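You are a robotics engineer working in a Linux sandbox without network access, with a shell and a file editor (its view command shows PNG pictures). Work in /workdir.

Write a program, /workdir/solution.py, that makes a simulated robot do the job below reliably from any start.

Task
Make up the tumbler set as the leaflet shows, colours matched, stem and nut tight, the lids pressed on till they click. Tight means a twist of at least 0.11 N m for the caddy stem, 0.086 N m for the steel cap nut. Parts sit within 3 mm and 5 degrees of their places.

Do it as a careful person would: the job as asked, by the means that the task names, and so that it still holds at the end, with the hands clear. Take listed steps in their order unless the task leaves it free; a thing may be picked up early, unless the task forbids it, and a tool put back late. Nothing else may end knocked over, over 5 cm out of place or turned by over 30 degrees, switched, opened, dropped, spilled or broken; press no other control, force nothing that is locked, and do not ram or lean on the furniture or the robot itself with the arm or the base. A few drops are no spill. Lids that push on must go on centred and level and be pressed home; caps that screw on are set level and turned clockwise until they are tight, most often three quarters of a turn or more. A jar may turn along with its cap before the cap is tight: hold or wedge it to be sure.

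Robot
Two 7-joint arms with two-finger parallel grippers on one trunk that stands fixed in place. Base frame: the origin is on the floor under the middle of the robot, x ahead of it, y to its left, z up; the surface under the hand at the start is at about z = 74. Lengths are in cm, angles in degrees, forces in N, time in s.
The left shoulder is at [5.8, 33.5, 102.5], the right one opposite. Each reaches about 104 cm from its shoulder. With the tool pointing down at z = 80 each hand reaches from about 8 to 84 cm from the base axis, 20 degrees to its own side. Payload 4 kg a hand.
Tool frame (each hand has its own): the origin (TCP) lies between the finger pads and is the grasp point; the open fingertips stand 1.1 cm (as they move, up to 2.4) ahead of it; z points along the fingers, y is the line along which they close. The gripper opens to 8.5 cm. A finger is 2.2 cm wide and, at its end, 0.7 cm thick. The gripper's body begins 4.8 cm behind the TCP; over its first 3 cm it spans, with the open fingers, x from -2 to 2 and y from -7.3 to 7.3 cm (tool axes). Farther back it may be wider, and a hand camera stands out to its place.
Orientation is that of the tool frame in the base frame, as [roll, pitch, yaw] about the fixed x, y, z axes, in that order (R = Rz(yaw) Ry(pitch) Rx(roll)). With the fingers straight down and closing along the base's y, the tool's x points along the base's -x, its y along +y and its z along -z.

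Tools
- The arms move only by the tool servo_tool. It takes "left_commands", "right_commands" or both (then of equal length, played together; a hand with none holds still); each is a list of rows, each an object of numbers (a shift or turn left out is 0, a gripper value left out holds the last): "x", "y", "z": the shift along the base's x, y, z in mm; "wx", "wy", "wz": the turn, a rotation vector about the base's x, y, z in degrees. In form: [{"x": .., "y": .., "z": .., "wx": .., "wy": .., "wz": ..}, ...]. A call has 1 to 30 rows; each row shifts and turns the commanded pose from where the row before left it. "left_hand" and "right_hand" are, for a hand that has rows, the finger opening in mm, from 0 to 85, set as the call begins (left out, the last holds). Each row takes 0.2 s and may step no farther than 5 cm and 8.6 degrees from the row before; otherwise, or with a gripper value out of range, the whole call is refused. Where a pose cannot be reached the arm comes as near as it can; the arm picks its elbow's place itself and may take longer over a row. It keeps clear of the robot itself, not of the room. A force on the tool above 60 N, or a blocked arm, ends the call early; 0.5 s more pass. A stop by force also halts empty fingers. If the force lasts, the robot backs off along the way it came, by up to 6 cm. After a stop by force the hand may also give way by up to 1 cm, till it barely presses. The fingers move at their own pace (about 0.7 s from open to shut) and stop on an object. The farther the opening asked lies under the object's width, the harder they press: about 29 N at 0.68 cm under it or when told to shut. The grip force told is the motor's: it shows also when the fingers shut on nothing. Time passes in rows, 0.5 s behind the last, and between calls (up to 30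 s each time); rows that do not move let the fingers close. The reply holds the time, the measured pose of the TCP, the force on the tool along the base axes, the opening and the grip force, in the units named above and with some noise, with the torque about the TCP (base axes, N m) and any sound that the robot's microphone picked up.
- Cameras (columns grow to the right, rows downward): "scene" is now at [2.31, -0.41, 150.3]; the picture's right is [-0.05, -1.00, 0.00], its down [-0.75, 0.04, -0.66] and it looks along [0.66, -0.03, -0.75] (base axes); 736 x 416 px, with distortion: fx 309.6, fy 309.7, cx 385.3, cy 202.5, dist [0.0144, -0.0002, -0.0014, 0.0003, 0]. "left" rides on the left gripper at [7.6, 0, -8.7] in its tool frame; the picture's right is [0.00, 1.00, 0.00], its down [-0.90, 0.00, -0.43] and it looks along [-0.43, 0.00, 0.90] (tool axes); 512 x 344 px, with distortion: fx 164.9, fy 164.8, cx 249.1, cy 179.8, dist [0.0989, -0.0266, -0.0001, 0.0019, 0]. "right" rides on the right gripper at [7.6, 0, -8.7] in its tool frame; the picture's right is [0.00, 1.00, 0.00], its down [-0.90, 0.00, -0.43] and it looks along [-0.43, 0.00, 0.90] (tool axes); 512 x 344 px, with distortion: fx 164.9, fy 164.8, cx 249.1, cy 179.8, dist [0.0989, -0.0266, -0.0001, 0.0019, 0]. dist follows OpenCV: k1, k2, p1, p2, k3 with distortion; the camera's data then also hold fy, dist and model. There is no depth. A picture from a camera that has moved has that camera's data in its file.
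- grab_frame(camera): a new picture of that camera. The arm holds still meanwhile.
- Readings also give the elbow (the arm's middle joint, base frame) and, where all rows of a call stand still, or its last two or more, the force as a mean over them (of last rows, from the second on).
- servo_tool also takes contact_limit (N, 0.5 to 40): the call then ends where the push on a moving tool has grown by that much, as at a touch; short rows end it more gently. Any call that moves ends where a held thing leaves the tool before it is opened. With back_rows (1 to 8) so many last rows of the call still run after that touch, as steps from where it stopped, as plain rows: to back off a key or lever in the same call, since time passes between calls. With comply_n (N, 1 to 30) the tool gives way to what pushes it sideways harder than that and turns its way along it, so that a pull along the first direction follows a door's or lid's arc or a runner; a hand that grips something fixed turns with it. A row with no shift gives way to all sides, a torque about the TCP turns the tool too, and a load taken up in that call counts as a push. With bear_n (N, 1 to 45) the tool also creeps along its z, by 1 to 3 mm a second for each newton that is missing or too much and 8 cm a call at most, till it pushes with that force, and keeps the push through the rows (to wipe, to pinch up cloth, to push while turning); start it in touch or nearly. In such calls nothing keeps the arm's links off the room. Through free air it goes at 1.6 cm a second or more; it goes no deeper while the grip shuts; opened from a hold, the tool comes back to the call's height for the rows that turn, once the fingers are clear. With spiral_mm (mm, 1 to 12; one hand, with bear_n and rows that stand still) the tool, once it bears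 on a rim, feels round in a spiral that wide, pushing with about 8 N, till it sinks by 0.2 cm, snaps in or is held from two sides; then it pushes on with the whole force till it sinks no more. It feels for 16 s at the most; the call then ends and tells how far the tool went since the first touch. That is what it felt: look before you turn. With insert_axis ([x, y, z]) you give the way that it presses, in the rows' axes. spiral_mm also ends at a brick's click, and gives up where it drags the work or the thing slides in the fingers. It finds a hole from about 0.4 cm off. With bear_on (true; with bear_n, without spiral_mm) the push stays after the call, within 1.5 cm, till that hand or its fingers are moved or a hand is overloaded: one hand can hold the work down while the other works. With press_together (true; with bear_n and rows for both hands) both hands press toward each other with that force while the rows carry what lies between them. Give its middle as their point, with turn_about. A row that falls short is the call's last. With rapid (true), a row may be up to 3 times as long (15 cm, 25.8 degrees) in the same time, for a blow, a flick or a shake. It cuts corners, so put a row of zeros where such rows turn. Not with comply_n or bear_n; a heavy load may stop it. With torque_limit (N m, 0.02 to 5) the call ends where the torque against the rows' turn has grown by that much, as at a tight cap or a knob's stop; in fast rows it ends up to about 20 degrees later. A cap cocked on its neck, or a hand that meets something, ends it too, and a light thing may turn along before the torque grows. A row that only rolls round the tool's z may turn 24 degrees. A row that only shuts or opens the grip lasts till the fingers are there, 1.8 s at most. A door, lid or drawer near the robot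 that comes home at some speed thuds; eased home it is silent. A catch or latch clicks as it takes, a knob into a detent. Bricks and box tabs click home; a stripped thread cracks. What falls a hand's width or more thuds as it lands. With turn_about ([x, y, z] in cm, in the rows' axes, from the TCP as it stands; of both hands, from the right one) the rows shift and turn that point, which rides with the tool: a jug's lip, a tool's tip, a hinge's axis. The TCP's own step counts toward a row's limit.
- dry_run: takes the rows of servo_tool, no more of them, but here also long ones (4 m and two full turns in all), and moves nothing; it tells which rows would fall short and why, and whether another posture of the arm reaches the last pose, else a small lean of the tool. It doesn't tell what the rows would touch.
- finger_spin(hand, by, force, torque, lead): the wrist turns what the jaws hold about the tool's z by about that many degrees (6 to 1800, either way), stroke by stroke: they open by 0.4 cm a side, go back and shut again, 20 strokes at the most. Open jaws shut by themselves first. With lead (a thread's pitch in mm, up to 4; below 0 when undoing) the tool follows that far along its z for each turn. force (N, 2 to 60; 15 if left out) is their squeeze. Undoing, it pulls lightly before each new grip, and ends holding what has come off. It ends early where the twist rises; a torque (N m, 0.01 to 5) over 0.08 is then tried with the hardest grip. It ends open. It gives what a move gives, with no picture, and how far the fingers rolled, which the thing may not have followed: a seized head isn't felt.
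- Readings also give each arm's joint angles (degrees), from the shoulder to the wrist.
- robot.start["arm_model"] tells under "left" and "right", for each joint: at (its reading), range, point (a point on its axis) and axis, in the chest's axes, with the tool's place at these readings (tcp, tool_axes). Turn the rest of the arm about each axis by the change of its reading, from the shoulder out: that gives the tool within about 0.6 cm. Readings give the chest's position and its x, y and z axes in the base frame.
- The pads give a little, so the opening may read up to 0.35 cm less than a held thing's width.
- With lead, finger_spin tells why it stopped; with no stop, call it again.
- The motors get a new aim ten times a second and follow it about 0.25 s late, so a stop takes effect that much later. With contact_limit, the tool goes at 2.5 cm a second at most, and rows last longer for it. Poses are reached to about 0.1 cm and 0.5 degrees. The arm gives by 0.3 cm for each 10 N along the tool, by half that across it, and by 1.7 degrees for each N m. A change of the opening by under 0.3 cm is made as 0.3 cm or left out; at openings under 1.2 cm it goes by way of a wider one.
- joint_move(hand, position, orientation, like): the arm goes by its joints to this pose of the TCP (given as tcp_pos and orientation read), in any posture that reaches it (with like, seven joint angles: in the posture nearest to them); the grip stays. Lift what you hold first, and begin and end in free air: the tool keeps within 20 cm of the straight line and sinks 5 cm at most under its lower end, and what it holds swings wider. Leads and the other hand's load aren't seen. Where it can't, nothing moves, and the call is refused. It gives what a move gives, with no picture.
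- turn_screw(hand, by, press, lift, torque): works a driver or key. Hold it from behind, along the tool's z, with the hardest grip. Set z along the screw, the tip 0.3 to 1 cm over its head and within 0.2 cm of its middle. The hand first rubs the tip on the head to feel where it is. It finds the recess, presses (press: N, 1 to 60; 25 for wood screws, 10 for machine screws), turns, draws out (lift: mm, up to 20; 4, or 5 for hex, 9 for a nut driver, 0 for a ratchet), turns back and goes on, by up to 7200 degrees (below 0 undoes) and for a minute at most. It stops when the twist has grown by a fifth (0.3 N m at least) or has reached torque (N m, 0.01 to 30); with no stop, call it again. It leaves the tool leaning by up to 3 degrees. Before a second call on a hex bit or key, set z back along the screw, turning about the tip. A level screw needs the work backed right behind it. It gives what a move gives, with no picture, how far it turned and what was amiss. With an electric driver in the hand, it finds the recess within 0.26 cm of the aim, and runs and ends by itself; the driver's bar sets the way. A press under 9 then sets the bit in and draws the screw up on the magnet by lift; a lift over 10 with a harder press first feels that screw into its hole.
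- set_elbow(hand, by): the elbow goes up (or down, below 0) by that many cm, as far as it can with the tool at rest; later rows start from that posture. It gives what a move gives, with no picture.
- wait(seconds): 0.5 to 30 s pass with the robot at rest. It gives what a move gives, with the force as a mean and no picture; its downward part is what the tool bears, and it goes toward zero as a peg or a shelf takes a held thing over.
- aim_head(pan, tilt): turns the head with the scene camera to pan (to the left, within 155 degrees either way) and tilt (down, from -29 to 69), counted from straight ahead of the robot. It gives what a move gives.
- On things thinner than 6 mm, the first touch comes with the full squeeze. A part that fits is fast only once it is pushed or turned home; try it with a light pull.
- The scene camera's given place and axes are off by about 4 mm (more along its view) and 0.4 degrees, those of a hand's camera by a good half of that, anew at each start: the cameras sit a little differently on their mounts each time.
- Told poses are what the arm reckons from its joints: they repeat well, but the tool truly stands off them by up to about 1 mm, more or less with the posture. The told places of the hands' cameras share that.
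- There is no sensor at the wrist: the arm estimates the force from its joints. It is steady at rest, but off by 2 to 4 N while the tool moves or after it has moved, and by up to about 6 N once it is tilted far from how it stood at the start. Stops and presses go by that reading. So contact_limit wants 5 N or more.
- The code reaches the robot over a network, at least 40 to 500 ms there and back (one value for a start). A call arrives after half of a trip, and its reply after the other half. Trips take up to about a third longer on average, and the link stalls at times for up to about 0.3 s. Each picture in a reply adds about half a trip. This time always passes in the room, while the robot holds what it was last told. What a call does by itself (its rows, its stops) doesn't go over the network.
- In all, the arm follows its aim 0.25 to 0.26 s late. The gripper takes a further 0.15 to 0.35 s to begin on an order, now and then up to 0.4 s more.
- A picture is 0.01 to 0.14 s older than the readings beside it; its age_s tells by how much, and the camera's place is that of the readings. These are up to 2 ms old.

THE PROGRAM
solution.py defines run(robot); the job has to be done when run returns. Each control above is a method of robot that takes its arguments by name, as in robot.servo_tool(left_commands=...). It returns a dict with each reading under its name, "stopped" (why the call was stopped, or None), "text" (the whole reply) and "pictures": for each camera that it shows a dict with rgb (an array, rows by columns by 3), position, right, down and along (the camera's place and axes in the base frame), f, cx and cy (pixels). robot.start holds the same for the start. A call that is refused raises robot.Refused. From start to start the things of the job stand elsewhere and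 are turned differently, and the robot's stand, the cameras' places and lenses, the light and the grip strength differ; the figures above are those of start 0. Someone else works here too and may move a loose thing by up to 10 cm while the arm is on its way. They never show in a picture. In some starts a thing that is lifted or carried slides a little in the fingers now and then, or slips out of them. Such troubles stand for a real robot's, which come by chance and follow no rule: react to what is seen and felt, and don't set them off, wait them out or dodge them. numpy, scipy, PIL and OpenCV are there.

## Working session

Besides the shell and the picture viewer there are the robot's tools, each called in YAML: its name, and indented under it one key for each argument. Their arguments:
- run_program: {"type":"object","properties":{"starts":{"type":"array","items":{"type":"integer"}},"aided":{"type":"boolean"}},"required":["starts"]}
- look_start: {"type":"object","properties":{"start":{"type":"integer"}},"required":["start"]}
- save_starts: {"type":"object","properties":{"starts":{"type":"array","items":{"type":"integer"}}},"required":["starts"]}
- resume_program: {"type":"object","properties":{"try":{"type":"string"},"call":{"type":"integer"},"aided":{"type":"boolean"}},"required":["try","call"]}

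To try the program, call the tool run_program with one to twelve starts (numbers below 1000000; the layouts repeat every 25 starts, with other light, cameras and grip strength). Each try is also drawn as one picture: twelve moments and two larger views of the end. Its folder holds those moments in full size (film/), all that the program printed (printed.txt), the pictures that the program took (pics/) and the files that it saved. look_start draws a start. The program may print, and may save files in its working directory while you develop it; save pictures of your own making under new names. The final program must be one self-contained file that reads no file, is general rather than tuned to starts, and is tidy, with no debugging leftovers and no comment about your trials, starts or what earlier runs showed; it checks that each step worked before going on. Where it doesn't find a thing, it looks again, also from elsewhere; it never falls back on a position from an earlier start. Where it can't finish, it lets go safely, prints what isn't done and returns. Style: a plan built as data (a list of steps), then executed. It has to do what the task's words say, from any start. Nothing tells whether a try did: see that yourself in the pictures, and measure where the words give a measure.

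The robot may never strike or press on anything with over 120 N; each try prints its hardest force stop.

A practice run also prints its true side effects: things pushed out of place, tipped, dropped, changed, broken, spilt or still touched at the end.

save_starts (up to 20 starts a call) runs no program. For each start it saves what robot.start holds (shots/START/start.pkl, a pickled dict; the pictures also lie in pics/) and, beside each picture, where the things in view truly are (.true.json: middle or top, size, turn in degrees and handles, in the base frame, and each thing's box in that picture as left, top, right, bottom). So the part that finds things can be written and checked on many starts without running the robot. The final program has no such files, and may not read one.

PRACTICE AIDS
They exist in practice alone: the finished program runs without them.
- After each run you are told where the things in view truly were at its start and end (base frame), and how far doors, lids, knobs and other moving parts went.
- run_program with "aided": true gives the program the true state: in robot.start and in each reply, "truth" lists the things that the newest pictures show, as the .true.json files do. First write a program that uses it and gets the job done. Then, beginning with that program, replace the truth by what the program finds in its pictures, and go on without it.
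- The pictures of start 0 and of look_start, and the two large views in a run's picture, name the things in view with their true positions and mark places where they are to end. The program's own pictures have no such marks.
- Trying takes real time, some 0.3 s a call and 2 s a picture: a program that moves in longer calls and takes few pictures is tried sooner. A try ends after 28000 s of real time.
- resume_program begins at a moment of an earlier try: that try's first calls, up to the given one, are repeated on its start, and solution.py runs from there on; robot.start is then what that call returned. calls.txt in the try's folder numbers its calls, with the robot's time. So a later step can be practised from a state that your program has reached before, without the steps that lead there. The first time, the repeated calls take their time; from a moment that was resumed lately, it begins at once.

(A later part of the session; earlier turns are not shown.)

```bash
cd /workdir && cat src/20_vision.py
```

```text
# ----------------------------------------------------------------------------------------------
# Pictures
# ----------------------------------------------------------------------------------------------

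class View:
    """One picture with its camera. `mount` corrects the told camera pose; `hand` is (tool pose, opening)."""

    def __init__(self, picture, mount=None, hand=None, balance=None):
        self.image = picture["rgb"].astype(np.float32)
        left, _, right = np.linalg.svd(np.array([picture["right"], picture["down"], picture["along"]], float).T)
        self.told = Pose(np.array(picture["position"], float), left @ right)
        self.pose = self.told @ mount if mount else self.told
        self.focal = np.array([picture["f"], picture.get("fy", picture["f"])])
        self.centre = np.array([picture["cx"], picture["cy"]])
        self.lens = np.array(picture.get("dist", np.zeros(5)), float)
        self.hand = hand
        self.smooth = cv2.GaussianBlur(self.image, (0, 0), 0.7)
        greys = self.read(self.smooth, grid(np.arange(46.0, 84), np.arange(-55.0, 50), [TABLE]))
        greys = greys[(greys.min(axis=1) > 45) & (np.ptp(greys, axis=1) < 0.3 * greys.max(axis=1))]
        if len(greys) < 20:
            greys = np.full((1, 3), 120.0)
        self.balance = np.median(greys / greys.mean(axis=1, keepdims=True), axis=0) if balance is None else balance
        self.hsv = cv2.cvtColor((self.smooth / self.balance / np.median(greys)).astype(np.float32), cv2.COLOR_RGB2HSV)
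        soft = cv2.GaussianBlur(self.image, (0, 0), 1.0)
        self.slopes = [cv2.Sobel(soft, cv2.CV_32F, 1 - k, k, scale=0.125) for k in (0, 1)]

    @property
    def eye(self):
        return self.pose.pos

    def project(self, points):
        """The pixels of points; those far outside the lens's field land outside the picture."""
        local = self.pose.local(points)
        plane = local[..., :2] / np.maximum(local[..., 2:], 1e-3)
        x, y = plane[..., 0], plane[..., 1]
        square = np.minimum(x * x + y * y, 3.6)
        k1, k2, p1, p2, k3 = self.lens
        radial = 1 + square * (k1 + square * (k2 + square * k3))
        tangential = np.stack([2 * p1 * x * y + p2 * (square + 2 * x * x),
                               2 * p2 * x * y + p1 * (square + 2 * y * y)], axis=-1)
        bent = plane * radial[..., None] + np.where(square[..., None] < 3.6, tangential, 0)
        return np.clip(bent * self.focal + self.centre, -1e4, 1e4)

    @staticmethod
    def sample(image, pixels, method=cv2.INTER_LINEAR):
        """The image's values at an array of pixels."""
        listed = np.asarray(pixels, np.float32).reshape(-1, 2)
        padded = np.concatenate([listed, np.zeros((1024 - len(listed) % 1024, 2), np.float32)])
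        values = cv2.remap(image, padded.reshape(-1, 1024, 2), None, method)
        return values.reshape(-1, *image.shape[2:])[:len(listed)].reshape(pixels.shape[:-1] + image.shape[2:])

    def read(self, image, points):
        return self.sample(image, self.project(points))

    def tint(self, colour):
        """For each pixel, from 0 to 1, how well it has that colour."""
        share = np.ones(self.hsv.shape[:2], np.float32)
        for channel, ((low, high), ramp) in enumerate(zip(TINTS[colour], (5.0, 0.1, 0.15))):
            value = self.hsv[..., channel]
            share *= np.clip(np.minimum(value - low, high - value) / ramp + 0.5, 0, 1)
        return share

    def shows(self, points, others=(), margin=0.15):
        """Which of the points lie in the picture, hidden neither by the gripper nor by the other things."""
        listed = points.reshape(-1, 3)
        pixels = self.project(listed)
        shown = np.all((pixels > 3) & (pixels < np.array(self.image.shape[1::-1]) - 4), axis=1)
        if self.hand:
            tool, width = self.hand
            eye = tool.local(self.eye)
            rays = tool.local(listed) - eye
            rays = np.where(abs(rays) < 1e-6, 1e-6, rays)
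            for low, high in hand_boxes(width)[:-3]:
                first, second = (low - 0.08 - eye) / rays, (high + 0.08 - eye) / rays
                enter, leave = np.minimum(first, second).max(axis=1), np.maximum(first, second).min(axis=1)
                shown &= ~((enter < leave) & (enter < 1.05) & (leave > 0))
        for other in others:
            shown &= ~other.blocks(other.pose.local(listed), other.pose.local(self.eye), margin)
        return shown.reshape(points.shape[:-1])

    def unexplained(self, others, margin=0.3):
        """For each pixel, 1 where it shows neither the gripper nor one of the other things."""
        hulls = [hull for other in others for hull in other.hulls(margin)]
        if self.hand:
            tool, width = self.hand
            hulls += [tool.place(grid(*np.linspace(low - 0.1, high + 0.1, 4).T))
                      for low, high in hand_boxes(width)[:-5]]
        mask = np.ones(self.image.shape[:2], np.float32)
        for hull in hulls:
            hull = hull[self.pose.local(hull)[:, 2] > 1.0]
            if len(hull) > 2:
                cv2.fillConvexPoly(mask, cv2.convexHull(np.rint(self.project(hull)).astype(np.int32)), 0.0)
        return mask

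    def on_table(self):
        """For each pixel, 1 where it looks at the table in front of the leaflet."""
        along = np.arange(-70.0, 70, 2)
        border = np.concatenate([grid([TABLE_FRONT + 0.5], along, [TABLE]), grid([LEAFLET_FRONT], along[::-1], [TABLE])])
        return cv2.fillPoly(np.zeros(self.image.shape[:2], np.float32), [self.project(border).astype(np.int32)], 1.0)

    def edges(self, thing, pose, others):
        """The visible outline of a thing: points in its own frame, their pixels and the normals there."""
        points, tangents = thing.outline(pose.local(self.eye))
        shown = self.shows(pose.place(points), others)
        points, tangents = points[shown], tangents[shown]
        pixels = self.project(pose.place(points))
        along = unit(self.project(pose.place(points + 0.01 * tangents)) - pixels)
        return points, pixels, along[:, ::-1] * [1, -1]

    def edge_strength(self, pixels, normals):
        """From 0 to 1, how strong an edge runs through each pixel, across its normal."""
        across = sum(self.sample(slope, pixels) * normals[..., k:k + 1] for k, slope in enumerate(self.slopes))
        strength = np.linalg.norm(across, axis=-1)
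        return strength / (strength + 14.0)

    def trace(self, pixels, normals, reach):
        """The strongest edge within reach of each pixel along its normal: where it is, and a weight for it."""
        offsets = steps(reach + 1.5, 0.25)
        profiles = self.sample(self.image, pixels[:, None] + offsets[:, None] * normals[:, None], cv2.INTER_CUBIC)
        slope = 4 * np.linalg.norm(gaussian_filter1d(profiles, 2.4, axis=1, order=1, mode="nearest"), axis=2)
        before, middle, after = slope[:, :-2], slope[:, 1:-1], slope[:, 2:]
        offsets = offsets[1:-1]
        peaks = (middle > before) & (middle >= after) & (abs(offsets) <= reach)
        merit = peaks * middle * np.exp(-0.5 * (offsets / reach) ** 2)
        best = (np.arange(len(pixels)), merit.argmax(axis=1))
        bend = np.minimum(before[best] - 2 * middle[best] + after[best], -1e-6)
        found = offsets[best[1]] + np.clip(0.125 * (before[best] - after[best]) / bend, -0.25, 0.25)
        return pixels + found[:, None] * normals, np.clip((middle[best] - 5) / 20, 0, 1) * peaks[best]


# ----------------------------------------------------------------------------------------------
# Measuring things by their edges
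# ----------------------------------------------------------------------------------------------

@dataclass
class Freedom:
    """How a pose may change: about a pivot in the thing, by shifts and turns along `axes`, with these spreads."""
    spread: tuple
    axes: np.ndarray = field(default_factory=lambda: np.eye(3))
    pivot: np.ndarray = field(default_factory=lambda: np.zeros(3))

    def apply(self, pose, change):
        rot = turn(self.axes @ change[3:]) @ pose.rot
        return Pose(pose.place(self.pivot) + self.axes @ change[:3] - rot @ self.pivot, rot)


STANDING = Freedom((2, 2, 0.001, 0.001, 0.001, 0.001))
LYING_FLAT = Freedom((2, 2, 0.001, 0.001, 0.001, 10))


@dataclass
class Fit:
    """A measured pose, with the share of the visible outline that lies on edges and how many points that has."""
    pose: Pose
    support: float
    points: int

    @property
    def good(self):
        return self.support > 0.45 and self.points >= 20


def best_match(views, thing, pose, changes, freedom=STANDING, others=()):
    """Of the given changes to a pose, the pose whose outline lies best on edges, and how well."""
    turns = Rotation.from_rotvec(changes[:, 3:] @ freedom.axes.T, degrees=True).as_matrix()
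    total, count = np.zeros(len(changes)), 0
    for view in views:
        points, _, normals = view.edges(thing, pose, others)
        arms = (points - freedom.pivot) @ pose.rot.T
        moved = arms @ turns.transpose(0, 2, 1) + (pose.place(freedom.pivot) + changes[:, :3] @ freedom.axes.T)[:, None]
        total += view.edge_strength(view.project(moved), normals).sum(axis=1)
        count += len(points)
    return freedom.apply(pose, changes[total.argmax()]), total.max() / max(count, 1)


def solve(misfit, weights, values, spread, rounds=4):
    """Robust least squares of misfits in pixels, with values that are expected near zero."""
    for _ in range(rounds):
        now = misfit(values)
        slopes = np.stack([(misfit(values + 1e-3 * step) - now) / 1e-3 for step in np.eye(len(values))], axis=1)
        trust = weights / (1 + (now / 0.5) ** 2)
        values = values - np.linalg.solve(slopes.T @ (slopes * trust[:, None]) + np.diag(spread ** -2.0),
                                          slopes.T @ (now * trust) + values / spread ** 2)
    return values


class Tracing:
    """The edges that were found near a thing's outline in each of some views, at a pose for each."""

    def __init__(self, views, poses, thing, others, reach):
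        self.views, self.outlines, weights = views, [], []
        for view, pose in zip(views, poses):
            points, pixels, normals = view.edges(thing, pose, others)
            found, weight = view.trace(pixels, normals, reach)
            self.outlines.append((points, found, normals))
            weights.append(weight)
        self.weights = np.concatenate(weights)

    def misfit(self, pose):
        return np.concatenate([np.sum((view.project(pose.place(points)) - found) * normals, axis=1)
                               for view, (points, found, normals) in zip(self.views, self.outlines)])

    def fit(self, pose):
        on_edges = (abs(self.misfit(pose)) < 0.8) & (self.weights > 0.1)
        return Fit(pose, float(on_edges.sum() / max(len(on_edges), 1)), len(on_edges))


def measure(views, thing, start, freedom=STANDING, others=(), search=0.0):
    """Fit a thing's outline to the edges in the views, starting within `search` of a pose."""
    if search:
        near = steps(search, max(0.08, search / 12))
        start = best_match(views, thing, start, grid(near, near, [0], [0], [0], [0]), STANDING, others)[0]
    values = np.zeros(6)
    for reach in (2.5, 1.5, 1.25):
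        tracing = Tracing(views, [freedom.apply(start, values)] * len(views), thing, others, reach)
        values = solve(lambda trial: tracing.misfit(freedom.apply(start, trial)), tracing.weights, values,
                       np.array(freedom.spread, float))
    return tracing.fit(freedom.apply(start, values))


def measure_mount(views, caddy):
    """Fit the caddy's pose together with the mount of the camera that took the views, which they take on."""
    def pose_for(values):
        for view in views:
            view.pose = view.told @ Pose(values[6:9], turn(values[9:]))
        return LYING_FLAT.apply(caddy.pose, values[:6])

    def pose_in(view):
        pose = caddy.pose
        for shift, step, lift, swing in ((2.4, 0.2, steps(1.2, 0.3), [0]), (0.4, 0.1, steps(0.4, 0.2), steps(3, 1))):
            near = steps(shift, step)
            pose = best_match([view], caddy, pose, grid(near, near, lift, [0], [0], swing))[0]
        return measure([view], caddy, pose, Freedom((2, 2, 0.5, 0.5, 0.5, 10))).pose

    poses = [pose_in(view) for view in views]
    values, spread = np.zeros(12), np.array((2, 2, 0.05, 0.05, 0.05, 10) + (0.3, 0.3, 0.5) + (0.4,) * 3)
    for _ in range(3):
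        tracing = Tracing(views, poses, caddy, (), 1.5)
        values = solve(lambda trial: tracing.misfit(pose_for(trial)), tracing.weights, values, spread, 8)
        poses = [pose_for(values)] * len(views)
    return tracing.fit(poses[0])


# ----------------------------------------------------------------------------------------------
# Finding things by their colour and size
# ----------------------------------------------------------------------------------------------

WORK_AREA = (np.arange(44.0, 88.0, 0.4), np.arange(-70.0, 62.0, 0.4))


def from_above(view, layer, height):
    """A map of the work area at a height, read from a layer of the picture."""
    return view.read(layer.astype(np.float32), grid(*WORK_AREA, [height])).reshape(len(WORK_AREA[0]), -1)


def find_square(chart, inside, outside, height, yaws):
    """The level pose at which the chart is high at the inside points and low at the outside points, and its score."""
    size = int(np.linalg.norm(outside, axis=1).max() / 0.4) + 2
    best = (None, 0.0)
    for yaw in yaws:
        kernel = np.zeros((2 * size + 1, 2 * size + 1), np.float32)
        for points, sign in ((inside, 1.0), (outside, -1.0)):
            cells = np.rint((points @ turn(UP * yaw).T)[:, :2] / 0.4).astype(int) + size
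            np.add.at(kernel, tuple(cells.T), sign / len(points))
        score = cv2.filter2D(chart, -1, kernel, borderType=cv2.BORDER_CONSTANT)
        row, column = np.unravel_index(score.argmax(), score.shape)
        if score.max() > best[1]:
            best = (Pose(np.array([WORK_AREA[0][row], WORK_AREA[1][column], height]), turn(UP * yaw)), score.max())
    return best


def find_caddy(view):
    """The caddy, or None."""
    wood = from_above(view, np.maximum(view.tint("wood"), view.tint("orange")), CADDY_TOP)
    pose, score = find_square(wood, square_outline([8.0, 8.0], 0.2), square_outline([10.0, 9.4], 0.2), CADDY_TOP,
                              steps(44, 2))
    if score < 0.4:
        return None
    caddy = Caddy(pose)
    near = steps(1.4, 0.2)
    pose = best_match([view], caddy, pose, grid(near, near, [0], [0], [0], steps(4, 2)))[0]
    caddy.pose = measure([view], caddy, pose, LYING_FLAT).pose
    return caddy


def ring_colours(view, caddy):
    """The colour of each well's ring: the four colours dealt out so that they suit the picture best."""
    shades = np.array([np.median(view.read(view.image, caddy.pose.place(well + 2.92 * ring(36))), axis=0)
                       for well in WELLS]) / view.balance
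    shades = np.log(shades / shades.mean(axis=1, keepdims=True))
    looks = {"purple": (0.2, -0.8, 0.6), "green": (-0.1, 0.7, -0.6), "orange": (0.7, 0.0, -0.7),
             "teal": (-0.8, 0.3, 0.5)}
    return max(permutations(COLOURS), key=lambda order: np.sum(shades * [looks[colour] for colour in order]))


def find_tray(view, caddy, outward):
    """The pose of the tray to the left (1) or right (-1) of the caddy, known by its thin wooden rim, or None."""
    red, _, blue = (view.smooth / view.balance).transpose(2, 0, 1)
    warmth = from_above(view, (red - blue) / (red + blue + 20), TRAY_RIM)
    lines = np.clip(cv2.morphologyEx(warmth, cv2.MORPH_TOPHAT, np.ones((5, 5))) / 0.1, 0, 1)
    lines *= from_above(view, view.unexplained([caddy]), TRAY_RIM) * (outward * (WORK_AREA[1] - caddy.pose.pos[1]) > 0)
    outside = np.concatenate([square_outline(TRAY_HALF + gap, 0.2) for gap in (-1.4, 1.4)])
    pose, score = find_square(lines.astype(np.float32), square_outline(TRAY_HALF, 0.2), outside, TRAY_RIM, steps(20, 1))
    return pose if score > 0.25 else None


def floor_at(places, trays):
    """The height of the tray or table under each place."""
    heights = np.full(len(places), TABLE)
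    for tray in trays:
        heights[np.all(abs(tray.local(places)[:, :2]) < TRAY_HALF, axis=1)] = TRAY_FLOOR
    return heights


def probes(kind):
    """Points (away from the camera, sideways, up) of a standing part: in its colour, beside it, and in its hole."""
    radius, bottom, top = max(SHAPES[kind].sections)
    tall = top - bottom > 3
    heights = np.linspace(bottom + 0.3, top - (2.6 if kind == "tumbler" else 0.3), 8 if tall else 2)
    arc = ring(16)
    near, far = arc[arc[:, 0] < 0], arc[arc[:, 0] > 0]
    inside = [near[1:-1] * (radius - 0.3) + UP * height for height in heights]
    beside = [grid([0], [-radius - 0.5, radius + 0.5], heights), near * (radius + 0.5) + UP * bottom]
    hole = np.zeros((0, 3))
    if kind == "tumbler":
        hole = arc * 1.2 + UP * top
    else:
        inside.append(arc * (radius - 0.3) + UP * top)
        beside.append(far * (radius + 0.5) + UP * top)
    if kind in ("lid", "grip"):
        hole = arc[::4] * 0.12 + UP * (top - 0.1)
    if kind == "boot":
        inside.append(arc * 0.4 + UP * top)
    return np.concatenate(inside), np.concatenate(beside), hole


def glint(view, feet, free):
    """For each foot place, how much it looks like bare steel: a grey highlight, darker all round; NaN if hidden."""
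    top = feet + UP * (SHAPES["nut"].height - 0.4)
    layers = np.dstack([view.hsv[..., 2], view.hsv[..., 1], free])
    middle, around = view.read(layers, top), view.read(layers, top[:, None] + 0.85 * ring(10))
    contrast = (middle[:, 0] - around[..., 0].max(axis=1)) / np.maximum(middle[:, 0], 0.3)
    grey = np.clip((0.42 - np.maximum(middle[:, 1], np.median(around[..., 1], axis=1))) / 0.12, 0, 1)
    shown = (middle[:, 2] > 0.9) & (around[..., 2].mean(axis=1) > 0.75)
    return np.where(shown, np.clip(contrast / 0.25, 0, 1.5) * grey, np.nan)


def likeness(view, part, feet, free):
    """For each foot place, how much the free pixels look like the part standing there; NaN where it is hidden."""
    if part.kind == "nut":
        return glint(view, feet, free)
    away = unit((feet - view.eye) * [1, 1, 0])
    frames = np.stack([away, np.cross(UP, away), UP + 0 * away], axis=1)
    layers = np.dstack([view.tint(part.colour) * free, view.hsv[..., 2] * free, free])

    def means(points):
        tint, bright, share = view.read(layers, feet[:, None] + points @ frames).mean(axis=1).T
        return tint / np.maximum(share, 0.01), bright / np.maximum(share, 0.01), share

    inside, beside, hole = probes(part.kind)
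    filled, bright, share = means(inside)
    score = filled - 0.7 * means(beside)[0]
    if part.kind == "tumbler":
        _, in_mouth, mouth_share = means(hole)
        score = np.minimum(score / 0.85, 1) * (0.4 + 0.6 * np.clip((0.7 - in_mouth) / 0.4, 0, 1))
        share = np.minimum(2 * share, mouth_share)
    elif hole.size:
        score *= 0.8 + 0.2 * np.clip(2.5 * (1 - means(hole)[1] / np.maximum(bright, 0.01)), 0, 1)
    return np.where(share > 0.4, score * np.minimum(0.7 + 0.4 * share, 1), np.nan)


def spot(view, part, trays, others, around=None, within=1.2):
    """The pose where the standing part shows best, anywhere or around a place, and its score (NaN if hidden)."""
    free = view.unexplained(others)
    if around is None:
        feet = grid(*WORK_AREA, [TABLE])
    else:
        near = steps(within, 0.2 if within < 3 else 0.3)
        feet = grid(near, near, [0]) + around
    feet[:, 2] = floor_at(feet, trays)
    if len(feet) > 1000 and part.colour in TINTS:
        tint = cv2.blur(view.tint(part.colour) * free, (5, 5))
        _, bottom, top = max(part.shape.sections)
        feet = feet[np.mean([view.read(tint, feet + UP * z) for z in np.linspace(bottom, top, 5)], axis=0) > 0.15]
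    elif len(feet) <= 1000 and np.mean(np.isnan(likeness(view, part, feet[::7], free))) > 0.3:
        return None, math.nan
    scores = likeness(view, part, feet, free) if len(feet) else np.array([np.nan])
    if np.all(np.isnan(scores)):
        return None, math.nan
    return Pose(feet[np.nanargmax(scores)]), float(np.nanmax(scores))


def spot_all(view, parts, trays, others):
    """Find standing parts anywhere in a view, the clearest first; sets their poses and returns those found."""
    found = []
    for needed in (0.85, 0.72, 0.55):
        for part in parts:
            if part not in found:
                pose, score = spot(view, part, trays, list(others) + found)
                if score > needed:
                    part.pose = pose
                    found.append(part)
    return found


# ----------------------------------------------------------------------------------------------
# Finding things that lie in any way
# ----------------------------------------------------------------------------------------------

def colour_chart(view, part, others):
    """For each pixel, how well it has the part's colour, unless one of the other things accounts for that.

    Steel mirrors what is round it: it shows as a dull patch that is lighter or darker than the table, or paler than wood.
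    """
    if part.colour == "steel":
        layers = np.clip(100 * view.hsv[..., 1:], 0, 255).astype(np.uint8)
        (vivid, bright), (usual_vivid, usual_bright) = (
            image.transpose(2, 0, 1).astype(np.float32) for image in (layers, np.dstack(
                [cv2.medianBlur(np.ascontiguousarray(layers[..., k]), 31) for k in (0, 1)])))
        contrast = np.maximum(abs(bright - usual_bright) / (usual_bright + 10), (usual_vivid - vivid) / 100)
        tint = np.clip((contrast - 0.12) / 0.12, 0, 1) * (vivid < 45)
    else:
        tint = view.tint(part.colour)
    if part.colour not in COLOURS:
        tint = tint * view.on_table()
    others = [other for other in others
              if other.colour == part.colour or not (part.colour in COLOURS or isinstance(other, Caddy))]
    chart = cv2.morphologyEx(tint * view.unexplained(others), cv2.MORPH_CLOSE, np.ones((5, 5)))
    return np.maximum(chart, binary_erosion(binary_fill_holes(chart > 0.5)))


def patches(view, part, others):
    """The places that have much of the part's colour to spare, those near where it was last seen first."""
    places = grid(*WORK_AREA, [TRAY_RIM])
    chart = from_above(view, colour_chart(view, part, others), TRAY_RIM + 0.5)
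    amount = cv2.GaussianBlur(chart, (0, 0), 1.0 + part.shape.radius).ravel() * (places[:, 0] < LEAFLET_FRONT)
    if part.last_seen is not None:
        amount *= 1 - flat(places - part.last_seen) / 80
    while amount.max() > 0.25:
        place = places[amount.argmax()]
        amount[flat(places - place) < 3 + part.shape.height / 2] = 0
        yield place


def frames_along(axes):
    """For each unit vector, a rotation matrix that has it as its z."""
    across = unit(np.cross([0.36, 0.48, 0.8], axes))
    return np.stack([np.cross(across, axes), across, axes], axis=-1)


def coloured_faces(part):
    """The height of the middle of a part's coloured body; points on that, from there, and their areas as normals."""
    radius, bottom, top = max(part.shape.sections, key=lambda section: section[0] * (section[2] - section[1]))
    if part.kind == "tumbler":
        bottom, top = bottom + 0.3, top - 0.6
    half, levels = (top - bottom) / 2, math.ceil(2 * math.sqrt((top - bottom) / radius))
    spokes = ring(20)
    points = [spokes * radius + UP * half * level for level in (2 * np.arange(levels) + 1) / levels - 1]
    areas = [spokes * radius * 2 * half / levels] * levels
    for end, share in () if part.kind == "tumbler" else grid([-1, 1], [0.41, 0.71, 0.91]):
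        points.append(spokes * radius * share + UP * end * half)
        areas.append(0 * spokes + UP * end * radius ** 2 / 6)
    return bottom + half, np.concatenate(points), np.concatenate(areas)


def poses_by_colour(views, part, others, around):
    """A few unlike poses near a place in which the part covers most of its colour and least else, each either way up.

    Random poses are bred from the best so far of each slant.
    """
    random, reach = np.random.default_rng(0), max(part.shape.radius, part.shape.height / 2)
    height, points, areas = coloured_faces(part)
    slants = unit(np.concatenate([[UP], ring(6) + UP * 1.7, ring(10) + UP * 0.6, ring(12)[:6]]))
    votes = []
    for view in views:
        against = (1 - colour_chart(view, part, [])) * (0.3 + 0.7 * view.unexplained(others))
        votes.append(cv2.GaussianBlur(colour_chart(view, part, others) - against, (0, 0), 1.5))

    def depth(axes):
        return min(height, part.shape.height - height) * abs(axes[:, 2]) + min(part.shape.sections)[0] * flat(axes)

    def cover(middles, axes):
        frames, total = frames_along(axes).transpose(0, 2, 1), 0.0
        placed, facing = middles[:, None] + points @ frames, areas @ frames
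        for view, vote in zip(views, votes):
            rays = view.eye - placed
            shown = np.maximum(np.sum(facing * rays, axis=2), 0) / np.linalg.norm(rays, axis=2) ** 3
            total += np.sum(shown * view.read(vote, placed), axis=1)
        return total

    axes = unit(random.normal(size=(6000, 3)) * np.array([[1, 1, 1], [1, 1, 0], [0.1, 0.1, 1]])[np.arange(6000) % 3])
    middles = around + random.normal(0, 1, axes.shape) * [1 + reach / 2, 1 + reach / 2, 0.7] + UP * depth(axes)[:, None]
    for scatter in (1.0, 0.7, 0.5, 0.35, 0.25, 0.18, 0.12, 0.08, 0.0):
        middles[:, 2] = np.clip(middles[:, 2], TABLE - 0.3 + depth(axes), around[2] + 3 + depth(axes))
        order = np.argsort(-cover(middles, axes))
        firsts = np.sort(np.unique(abs(axes[order] @ slants.T).argmax(axis=1), return_index=True)[1])
        best = np.repeat(order[np.r_[firsts[:12], :6]], 80) if scatter else order[firsts[:3]]
        middles = middles[best] + random.normal(0, scatter, (len(best), 3))
        axes = unit(axes[best] + random.normal(0, 0.8 * scatter / reach, (len(best), 3)))
    return [Pose(middle - height * axis, frames_along(axis))
            for middle, along in zip(middles, axes) for axis in (along, -along)]


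def measure_anyhow(views, part, poses, others):
    """The best fit of a part's outline from any of some rough poses."""
    random, pivot = np.random.default_rng(0), UP * part.shape.height / 2
    swing, fits = 25 / max(pivot[2], part.shape.radius), []
    for pose in poses:
        if pivot[2] > 4 * part.shape.radius:
            slides = grid(steps(0.3, 0.1), steps(0.3, 0.1), steps(pivot[2] * flat(pose.axis), 0.2), [0], [0], [0])
            pose = best_match(views, part, pose, slides, replace(STANDING, axes=pose.rot), others)[0]
        for scale in (1.0, 0.4):
            freedom = Freedom((0.5, 0.5, 0.5, swing, swing, 0.001), pose.rot, pivot)
            changes = random.normal(size=(1500, 6)) * freedom.spread * scale / 2
            pose = best_match(views, part, pose, changes, freedom, others)[0]
        fits.append(measure(views, part, pose, freedom, others))
        LOG("   any", fits[-1].pose.place(pivot), fits[-1].pose.axis, round(fits[-1].support, 2), fits[-1].points)
    return max(fits, key=lambda fit: fit.points * (fit.support - 0.45))


def end_facing(view, part):
    """The end of a part that a view looks at (1 for its top, -1 for its foot), its middle, and how squarely it does."""
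    end = 1 if (view.eye - part.middle) @ part.pose.axis > 0 else -1
    middle = part.middle + end * part.pose.axis * part.shape.height / 2
    return end, middle, end * unit(view.eye - middle) @ part.pose.axis


def top_is_open(views, part, others):
    """The evidence that a cup's mouth is where its pose has it: a mouth is darker than its rim, a bottom is not."""
    evidence, radius = 0.0, part.shape.radius
    inside = np.concatenate([ring(16) * share * radius for share in (0.2, 0.4, 0.55, 0.7)])
    for view in views:
        end, middle, squarely = end_facing(view, part)
        hollow, rim = (middle + points @ part.pose.rot.T for points in (inside, ring(32) * (radius - 0.2)))
        hollow, rim = (view.read(view.hsv[..., 2], points)[view.shows(points, others)] for points in (hollow, rim))
        if squarely > 0.25 and len(hollow) > 32 and len(rim) > 12:
            evidence += end * squarely ** 2 * np.clip(0.62 - np.percentile(hollow, 12) / np.median(rim), -0.3, 0.3)
    return evidence


def colour_share(view, part, others):
    """How much of the part's body, as far as that would show, has its colour; NaN if next to nothing would show."""
    height, points, areas = coloured_faces(part)
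    points = part.pose.place(points + UP * height)
    weights = np.maximum(np.sum(areas @ part.pose.rot.T * unit(view.eye - points), axis=1), 0) * view.shows(points, others)
    if weights.sum() < 0.8:
        return math.nan
    return np.average(view.read(colour_chart(view, part, []), points), weights=weights)
```

```bash
cd /workdir && cat src/30_arm.py src/40_room.py src/50_bench.py
```

```text
# ----------------------------------------------------------------------------------------------
# The arms
# ----------------------------------------------------------------------------------------------

UPPER_ARM, FOREARM, WRIST_TO_TCP = 42.08, 31.43, 31.0
LONGEST_REACH = 72.6
WIDEST_WRIST_BEND, WIDEST_WRIST_TWIST = 110.0, 125.0
USUAL_SWIVEL = 45.0
OPEN = 8.5


def lean_of(hold):
    """How far the hand leans from the axis of a part that has this pose in the tool frame."""
    return math.degrees(math.atan2(-hold.axis[0], -hold.axis[2]))


@dataclass
class Stance:
    """A tool pose: the camera lies toward `azimuth`, the hand leans that way by `lean`, and sideways by `bank`."""
    pos: np.ndarray
    azimuth: float
    lean: float
    bank: float = 0.0

    @classmethod
    def of(cls, pose):
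        jaws, rise = pose.rot[:, 1], pose.rot[2]
        return cls(pose.pos, *np.degrees(np.arctan2([jaws[0], -rise[0], -jaws[2]], [-jaws[1], -rise[2], flat(jaws)])))

    @classmethod
    def aimed(cls, point, ahead, azimuth, lean):
        """The stance that has a point on its axis, so far ahead of the TCP."""
        return cls(point - ahead * cls(point, azimuth, lean).pose.axis, azimuth, lean)

    @classmethod
    def holding(cls, hold, pose, azimuth):
        """The stance that puts a held part's foot on a pose, with its axis as nearly so as level jaws can."""
        stance = cls(pose.pos, azimuth, wrap(lean_of(hold) + pose.tilt_toward(azimuth)))
        return stance.shifted(-stance.pose.rot @ hold.pos)

    @property
    def pose(self):
        angles = np.radians([self.azimuth, self.lean, self.bank])
        (cos_a, cos_l, cos_b), (sin_a, sin_l, sin_b) = np.cos(angles), np.sin(angles)
        out, side = np.array([cos_a, sin_a, 0.0]), np.array([sin_a, -cos_a, 0.0])
        up, jaws = UP * cos_b + side * sin_b, side * cos_b - UP * sin_b
        return Pose(self.pos, np.array([out * cos_l - up * sin_l, jaws, -out * sin_l - up * cos_l]).T)

    @property
    def values(self):
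        return np.r_[self.pos, self.azimuth, self.lean, self.bank]

    def shifted(self, by):
        return replace(self, pos=self.pos + by)

    def raised(self, by):
        return self.shifted(UP * by)

    def line_to(self, other, stride):
        """Stances along the straight way to another, no more than `stride` and 8 degrees apart."""
        start, change = self.values, other.values - self.values
        count = math.ceil(max(np.linalg.norm(change[:3]) / stride, np.linalg.norm(change[3:]) / min(8, 4 * stride), 1))
        return [Stance(row[:3], *row[3:]) for row in np.linspace(start, start + change, count + 1)[1:]]


class Chain:
    """The kinematics of one arm."""

    def __init__(self, start, side):
        model, chest = start["arm_model"][side], np.array(start["chest position"], float)
        self.rest, self.limits = np.array(model["at"], float), np.array(model["range"], float)
        self.points, self.axes = np.array(model["point"]) + chest, unit(np.array(model["axis"], float))
        self.tool = Pose(np.array(model["tcp"]) + chest, np.array(model["tool_axes"], float).T)
        self.shoulder = self.points[1]
        self.outward = 1.0 if side == "left" else -1.0

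    def forward(self, joints):
        """The tool's pose and the elbow's place at these joint angles, and how the tool moves with each joint."""
        link, points, axes = Pose(np.zeros(3)), [], []
        for point, axis, rot in zip(self.points, self.axes, turn(self.axes * (joints - self.rest)[:, None])):
            points.append(link.place(point))
            axes.append(link.rot @ axis)
            link = link @ Pose(point - rot @ point, rot)
        tool = link @ self.tool
        return tool, points[3], np.vstack([np.cross(axes, tool.pos - np.array(points)).T / 100, np.transpose(axes)])

    def follow(self, joints, stances):
        """How many of the stances the arm gets through before a joint nears its end or the elbow strays."""
        lowest, highest = np.minimum(self.limits[:, 0] + 4, joints), np.maximum(self.limits[:, 1] - 4, joints)
        for count, stance in enumerate(stances):
            goal = stance.pose
            for _ in range(5):
                tool, elbow, rates = self.forward(joints)
                miss = np.r_[(goal.pos - tool.pos) / 100, Rotation.from_matrix(goal.rot @ tool.rot.T).as_rotvec()]
                change = np.degrees(rates.T @ np.linalg.solve(rates @ rates.T + 1e-6 * np.eye(6), miss))
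                joints = joints + change * min(1.0, 8 / max(abs(change).max(), 1e-9))
                if abs(change).max() < 2:
                    break
            strayed = count > 8 and np.linalg.norm(elbow - self.posture(goal)[0]) > 14
            if strayed or abs(change).max() > 4 or np.any(joints < lowest - 0.5) or np.any(joints > highest + 0.5):
                return count
        return len(stances)

    def posture(self, pose):
        """Where the elbow and the wrist are at a tool pose, with the elbow swung outward as usual."""
        wrist = pose.pos - WRIST_TO_TCP * pose.axis
        span, line = np.linalg.norm(wrist - self.shoulder), unit(wrist - self.shoulder)
        along = (span ** 2 + UPPER_ARM ** 2 - FOREARM ** 2) / (2 * span)
        across = turn(-line * self.outward * USUAL_SWIVEL) @ unit(UP - line * line[2])
        return self.shoulder + along * line + math.sqrt(max(UPPER_ARM ** 2 - along ** 2, 0)) * across, wrist

    def ease(self, stance):
        """How far a stance lies within the arm's reach and the wrist's bend and twist, in cm; below zero it is out."""
        pose = stance.pose
        elbow, wrist = self.posture(pose)
        forearm, span = unit(wrist - elbow), np.linalg.norm(wrist - self.shoulder)
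        bend = angle_between(forearm, pose.axis)
        twist = angle_between(*(line - forearm * (line @ forearm) for line in (self.shoulder - elbow, pose.axis)))
        return min(LONGEST_REACH - span, span - 32, (WIDEST_WRIST_BEND - bend) / 2, (bend - 18) / 2,
                   (WIDEST_WRIST_TWIST - twist) / 2)

    def roll(self, stance):
        """The angle of the last joint at a stance."""
        pose = stance.pose
        elbow, wrist = self.posture(pose)
        hinge = np.cross(wrist - elbow, pose.axis) @ pose.rot
        return math.degrees(math.atan2(-self.outward * hinge[0], -hinge[1]))


@dataclass
class Hand:
    """A gripper at an opening; `load` is the part that it holds, and `hold` that part's pose in the tool frame."""
    chain: Chain
    width: float
    load: Part = None
    hold: Pose = None


class Link:
    """The robot's controls, with its newest readings."""

    def __init__(self, robot):
        self.robot, self.readings = robot, dict(robot.start)

    def call(self, control, **arguments):
        try:
            reply = getattr(self.robot, control)(**arguments)
        except self.robot.Refused as refusal:
            raise Trouble(f"{control} was refused: {refusal}") from None
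        self.readings.update(reply)
        return reply

    def picture(self, camera):
        return self.call("grab_frame", camera=camera)["pictures"][camera]


class Arm:
    """One arm with its gripper and camera."""

    def __init__(self, link, side):
        self.link, self.side = link, side
        self.chain = Chain(link.robot.start, side)
        self.aim = self.pose
        self.seat = self.pose.inverse() @ View(link.robot.start["pictures"][side]).told
        self.mount = self.balance = self.load = self.hold = self.held_width = None

    def read(self, name):
        return np.array(self.link.readings[f"{self.side}_{name}"], float)

    @property
    def pose(self):
        return Pose(self.read("tcp_pos"), Rotation.from_euler("xyz", self.read("orientation"), degrees=True).as_matrix())

    @property
    def stance(self):
        return Stance.of(self.pose)

    @property
    def width(self):
        return float(self.read("width"))

    @property
    def hand(self):
        return Hand(self.chain, self.width, self.load, self.hold)

    def near_turn(self, stance):
        """The stance, with its azimuth counted the short way round from the present one."""
        now = Stance.of(self.aim).azimuth
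        return replace(stance, azimuth=now + wrap(stance.azimuth - now))

    def servo(self, rows, **options):
        """Send rows to the arm, and notice if what it holds has left the fingers."""
        reply = self.link.call("servo_tool", **{f"{self.side}_commands": rows}, **options)
        if reply["stopped"] or "bear_n" in options:
            self.aim = self.pose
        if self.load and ("left the tool" in reply["text"] or self.width < self.held_width - 0.7):
            part, self.load = self.load, None
            part.pose = self.pose @ self.hold
            part.lose()
            raise Trouble(f"the {part.name} slipped out of the fingers")
        return reply

    def play(self, stances, **options):
        """Send the tool through the stances, one row each; returns the last reply."""
        stances = Stance.of(self.aim).line_to(self.near_turn(stances[0]), 4.0) + stances[1:]
        for first in range(0, len(stances), 30):
            rows = []
            for stance in stances[first:first + 30]:
                goal = stance.pose
                twist = Rotation.from_matrix(goal.rot @ self.aim.rot.T).as_rotvec(degrees=True)
                values = np.round(np.r_[10 * (goal.pos - self.aim.pos), twist], 4)
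                rows.append(dict(zip(("x", "y", "z", "wx", "wy", "wz"), values.tolist())))
                self.aim = goal
            reply = self.servo(rows, **options)
            if reply["stopped"] or np.linalg.norm(self.pose.pos - self.aim.pos) > 1.5:
                self.aim = self.pose
                break
        return reply

    def sweep(self, corners):
        """Go through free air from corner to corner, putting the elbow back in its place whenever it strays."""
        stances = [stance for first, second in zip(corners, corners[1:])
                   for stance in first.line_to(second, 2.5 if self.load else 3.5) + [second]]
        while stances:
            self.tidy_elbow()
            count = min(max(self.chain.follow(self.read("joint angles"), stances), 2), len(stances))
            stopped = self.play(stances[:count])["stopped"]
            if stopped or np.linalg.norm(self.pose.pos - stances[count - 1].pos) > 1.5:
                raise Trouble(f"the {self.side} hand did not get through: {stopped or 'out of reach'}")
            stances = stances[count:]
        self.tidy_elbow()

    def glide(self, goal, stride=2.0, **options):
        """Move straight to a stance."""
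        return self.play(Stance.of(self.aim).line_to(self.near_turn(goal), stride), **options)

    def stay(self, rows, **options):
        """Rows that stand still."""
        return self.servo([{"x": 0.0}] * rows, **options)

    def spin(self, by, **options):
        """Turn the tool about the upright through its TCP; above zero is anticlockwise from above."""
        count = math.ceil(abs(by) / 8)
        for first in range(0, count, 30):
            if self.servo([{"wz": float(by / count)}] * min(30, count - first), **options)["stopped"]:
                break
        self.aim = self.pose

    def rise(self, by):
        """Go straight up, also after a press, which leaves the arm's own aim lower than the tool."""
        goal = Stance.of(self.aim).raised(by)
        self.glide(goal, 0.8)
        self.aim = self.pose
        if self.aim.pos[2] < goal.pos[2] - 0.3:
            self.glide(goal, 0.8)

    def settle(self, goal, within=0.06):
        """Come to rest on a stance in free air, as exactly as the joints allow."""
        for _ in range(3):
            goal = self.near_turn(goal)
            self.play(Stance.of(self.aim).line_to(goal, 1.5) + [goal] * 3)
            if np.linalg.norm(self.pose.pos - goal.pos) < within:
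                return
            self.aim = self.pose
        if np.linalg.norm(self.pose.pos - goal.pos) > 0.5:
            raise Trouble(f"the {self.side} hand does not get to its place")

    def jaws(self, width):
        """Set the opening and wait for the fingers."""
        for _ in range(2):
            if not self.stay(1, **{f"{self.side}_hand": float(np.clip(10 * width, 0, 85))})["stopped"]:
                break

    def swing_to(self, stance, joints):
        """Go by the joints to a stance, in the posture nearest to the given one."""
        orientation = Rotation.from_matrix(stance.pose.rot).as_euler("xyz", degrees=True)
        self.link.call("joint_move", hand=self.side, position=stance.pos.tolist(), orientation=orientation.tolist(),
                       like=[float(angle) for angle in joints])
        self.aim = self.pose

    def tidy_elbow(self):
        rise = self.chain.posture(self.pose)[0][2] - self.read("elbow")[2]
        if abs(rise) > 3.0:
            self.link.call("set_elbow", hand=self.side, by=float(rise))
            self.aim = self.pose

    def look(self):
        view = View(self.link.picture(self.side), self.mount, balance=self.balance)
        view.hand = (view.told @ self.seat.inverse(), self.width)
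        if self.load:
            self.load.pose = view.hand[0] @ self.hold
        return view


# ----------------------------------------------------------------------------------------------
# Keeping clear of things
# ----------------------------------------------------------------------------------------------

BOX_CORNERS = grid([0, 1], [0, 1], [0, 1])
LEAFLET = grid([LEAFLET_FRONT], np.arange(-24.0, 22, 2), np.arange(2.0, 36, 2)) @ [[1, 0, 0], [0, 1, 0], [0.3, 0, 1]] + UP * TABLE
WIDE_BERTH = 1.8
STANCE_METRIC = np.array([1, 1, 1, 0.12, 0.25, 0.25])


class Room:
    """What a hand has to keep clear of: points on the things that stand about, and the surfaces under them."""

    def __init__(self, things, trays, caddy):
        self.things, self.trays, self.caddy = things, trays, caddy
        rims = [tray.place(square_outline(TRAY_HALF, 0.8)) for tray in trays]
        self.points = np.concatenate([thing.skin() for thing in things] + rims + [LEAFLET])

    def floor(self, places):
        heights = floor_at(places, self.trays)
        if self.caddy.pose:
            heights[abs(self.caddy.pose.local(places)[:, :2]).max(axis=1) < CADDY_HALF + 0.3] = CADDY_TOP
        return heights

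    def hand_gap(self, stance, width):
        """How far the hand is from the nearest thing (3 at most), and how high above the surface under it."""
        pose, boxes = stance.pose, hand_boxes(width)
        points = pose.local(self.points)
        points = points[np.all((points > boxes.min(axis=(0, 1)) - 3) & (points < boxes.max(axis=(0, 1)) + 3), axis=1)]
        outside = np.maximum(np.maximum(boxes[:, 0] - points[:, None], points[:, None] - boxes[:, 1]), 0)
        corners = pose.place(boxes[:, BOX_CORNERS, [0, 1, 2]].reshape(-1, 3))
        return np.linalg.norm(outside, axis=2).min(initial=3.0), np.min(corners[:, 2] - self.floor(corners))

    def part_gap(self, part):
        """How far a part is from the nearest thing or surface."""
        points = part.pose.local(self.points)
        gaps = [np.hypot(np.maximum(flat(points) - radius, 0),
                         np.maximum(abs(points[:, 2] - (top + bottom) / 2) - (top - bottom) / 2, 0)).min()
                for radius, bottom, top in part.shape.sections]
        rims = np.concatenate(part.hulls(0))
        return min(*gaps, np.min(rims[:, 2] - self.floor(rims)))

    def gap(self, hand, stance):
        """How far a hand, with what it holds, would be from everything."""
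        gaps = self.hand_gap(stance, hand.width)
        return min(*gaps, self.part_gap(replace(hand.load, pose=stance.pose @ hand.hold)) if hand.load else 3.0)

    def in_sight(self, points, eye):
        """The share of the points that nothing hides from the eye."""
        return 1 - np.mean(np.any([thing.blocks(thing.pose.local(points), thing.pose.local(eye), 0.0)
                                   for thing in self.things], axis=0))

    def route(self, hand, start, goal):
        """The corners of a free way between two stances, or None.

        An empty hand likes to travel high; a loaded one keeps low and over the table, where a fall does least harm.
        """
        chain = hand.chain
        swing = chain.outward * (chain.roll(start) - chain.roll(goal))
        ends = (start, replace(goal, azimuth=start.azimuth + swing + wrap(goal.azimuth - start.azimuth - swing)))
        gaps = [self.gap(hand, end) for end in ends]
        least_ease = min(0.0, chain.ease(start) - 0.1)
        nearest = min(TABLE_FRONT + 3.5, start.pos[0] - 0.5, goal.pos[0] - 0.5) if hand.load else 35.0

        def free(stance):
            apart = [np.linalg.norm((stance.values - end.values) * STANCE_METRIC) for end in ends]
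            berth = min(WIDE_BERTH, *(gap - 0.2 + 0.08 * way for gap, way in zip(gaps, apart)))
            return (stance.pos[0] > nearest and chain.ease(stance) > least_ease
                    and (abs(chain.roll(stance)) < 168 or apart[0] < 1.5) and self.gap(hand, stance) > berth)

        def burden(stance):
            strain = 1 + 0.2 * max(2 - chain.ease(stance), 0)
            if hand.load:
                return strain + 0.04 * (stance.pos[2] - TABLE) + 0.15 * max(TABLE_FRONT + 9 - stance.pos[0], 0)
            return strain + 0.15 * max(92 - stance.pos[2], 0)

        def passable(first, second):
            return all(map(free, middle_first(stances[first].line_to(stances[second], 1.2))))

        for count, spread in ((250, 8), (900, 14)):
            stances = list(ends) + [stance for stance in waypoints(*ends, count, spread) if free(stance)]
            places = np.array([stance.values for stance in stances]) * STANCE_METRIC
            burdens = np.array([burden(stance) for stance in stances])
            lengths = np.linalg.norm(places - places[:, None], axis=2)
            order = cheapest_way(lengths * (burdens + burdens[:, None]) / 2 + 2, passable)
            if order:
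                return [stances[index] for index in order]
        return None


def waypoints(start, goal, count, spread):
    """Stances that a way may pass: straight above its ends, and scattered about and above the line between them."""
    random = np.random.default_rng(0)
    shares = np.clip(random.uniform(-0.4, 1.4, (count, 1)) + random.normal(0, 0.25, (count, 2)), 0, 1)
    values = start.values + shares[:, [0, 0, 0, 1, 1, 1]] * (goal.values - start.values)
    scatter = random.normal(size=(count, 6)) * [1, 0.7, 1.6, 2, 0, 0] * random.uniform(1, spread, (count, 1))
    scatter[:, 2] = abs(scatter[:, 2])
    values[:, 4:] *= random.choice([1, 1, 0.5, 0], (count, 1))
    return [end.raised(rise) for end in (start, goal) for rise in (2, 4, 7, 10, 14, 19)] + [
        Stance(row[:3], *row[3:]) for row in values + scatter]


def middle_first(items):
    """The items in an order that samples the whole list early."""
    return [items[index - 1] for index in sorted(range(1, len(items) + 1), key=lambda index: -(index & -index))]


def cheapest_way(costs, passable):
    """A cheap chain of points from point 0 to point 1 whose links are passable, or None."""
    passable = cache(passable)
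    near = costs <= np.sort(costs, axis=1)[:, :14].max(axis=1)
    near[:2] = True
    links = np.where(near | near.T, costs, np.inf)
    while True:
        total, before = dijkstra(links, indices=1, return_predecessors=True)
        if not np.isfinite(total[0]):
            return None
        order = [0]
        while order[-1] != 1:
            order.append(int(before[order[-1]]))
        blocked = next((link for link in zip(order, order[1:]) if not passable(*link)), None)
        if blocked is None:
            break
        links[blocked] = links[blocked[::-1]] = np.inf
    for index in range(len(order) - 2, 0, -1):
        first, middle, last = order[index - 1:index + 2]
        if costs[first, last] < costs[first, middle] + costs[middle, last] and passable(first, last):
            del order[index]
    return order


# ----------------------------------------------------------------------------------------------
# What is known of the table
# ----------------------------------------------------------------------------------------------

class Bench:
    """The caddy, the trays and the parts, where they were last seen; a part that is not found has no pose."""

    def __init__(self):
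        self.caddy, self.trays = Caddy(None), {}
        self.parts = [Part(kind, colour) for kind in ("tumbler", "boot", "lid") for colour in COLOURS]
        self.parts += [Part("stem", "wood"), Part("grip", "brown")] + [Part("holder", "wood") for _ in COLOURS]
        self.parts += [Part("straw", "steel") for _ in COLOURS] + [Part("nut", "steel"), Part("pin", "steel")]

    def of_kind(self, kind):
        return [part for part in self.parts if part.kind == kind]

    def part(self, kind, colour=None):
        return next(part for part in self.of_kind(kind) if colour in (None, part.colour))

    def things(self, *but):
        return [thing for thing in [self.caddy] + self.parts if thing.pose is not None and thing not in but]

    def loose(self, *but):
        """The parts that stand or lie about."""
        return self.things(self.caddy, *self.caddy.parts, *but)

    def lost(self):
        return [part for part in self.parts if part.pose is None and part.last_seen is not None]

    def coloured(self):
        """Everything that accounts for some colour in a picture."""
        rims = [Band("wood", tray.place(square_outline(TRAY_HALF, 0.8)), TRAY_RIM - TABLE) for tray in self.trays.values()]
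        return self.things() + self.caddy.rings + rims

    def room(self, *but):
        return Room(self.things(*but), list(self.trays.values()), self.caddy)

    def fill_stands(self):
        """As the kit comes, a straw stands in each holder and the stem on a pin."""
        for straw, holder in zip(self.of_kind("straw"), self.of_kind("holder")):
            straw.pose = holder.pose
        self.part("pin").pose = self.part("stem").pose

    def search(self, view):
        """Look anywhere in a view for the coloured parts that have not been seen yet."""
        unseen = [part for part in self.parts if part.pose is None and part.last_seen is None and part.colour in TINTS]
        spot_all(view, unseen, list(self.trays.values()), self.things())

    def spot_nut(self, view):
        pose, score = spot(view, self.part("nut"), list(self.trays.values()), self.things())
        self.part("nut").pose = pose if score > 0.8 else None

    def spot_near(self, view, part, within):
        """Where a standing part shows best near its place, how well, and the other things that count in the view."""
        others = [thing for thing in self.things(part) if flat(thing.pose.pos - part.pose.pos) > 1.0]
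        return *spot(view, part, list(self.trays.values()), others, part.pose.pos, within), others

    def sighted(self, view, part, within=1.2, needed=0.55):
        """How well the outline of a standing part fits near its place, where it is then put; 0 if it does not show."""
        pose, score, others = self.spot_near(view, part, within)
        if not score > needed:
            return 0.0
        fit = measure([view], part, pose, others=others, search=0.6)
        part.pose = fit.pose if fit.good else pose
        return max(fit.support, 0.01)

    def note_moves(self, view, *but):
        """Follow any coloured part that a view shows to have left its place; one near by that has gone is lost."""
        for part in self.loose(*but):
            if part.colour in TINTS and part.kind != "holder" and not part.studied:
                score = self.spot_near(view, part, 1.2)[1]
                if score < 0.2 and not self.sighted(view, part, 11.0, 0.8):
                    LOG("gone?", part.name, round(score, 2), round(flat(part.pose.pos - view.eye)), low=True)
                    if part.colour in COLOURS and flat(part.pose.pos - view.eye) < 20:
                        part.lose()

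    def caddy_sighted(self, view):
        """Whether the caddy, with what is fitted to it, shows at or near its place; if so it is measured anew."""
        caddy, others = self.caddy, self.loose()
        for shift, step, swing in ((0.3, 0.1, 2), (1.8, 0.2, 24)):
            near = steps(shift, step)
            changes = grid(near, near, [0], [0], [0], steps(swing, 2))
            fit = measure([view], caddy, best_match([view], caddy, caddy.pose, changes, others=others)[0], LYING_FLAT, others)
            LOG("caddy", len(caddy.parts), fit.pose.pos - caddy.pose.pos, round(fit.pose.yaw, 1), round(fit.support, 2), fit.points, low=fit.support < 0.7)
            caddy.missed = not (fit.support > (0.6 if len(caddy.parts) > 3 else 0.75) and fit.points > 40)
            if not caddy.missed:
                caddy.move_to(fit.pose)
                break
        return not caddy.missed

    def knocked_out(self, view, part):
        """Whether a fitted part's colour is gone from its seat while the caddy is in its place; if so it is lost."""
        share = colour_share(view, part, self.things(part))
        LOG("base", part.name, round(share, 2), low=not share > 0.6)
        if not share < 0.3:
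            return False
        pose = part.pose
        self.caddy.parts.remove(part)
        part.lose()
        if self.caddy_sighted(view):
            return True
        part.pose = pose
        self.caddy.parts.append(part)
        return False
```

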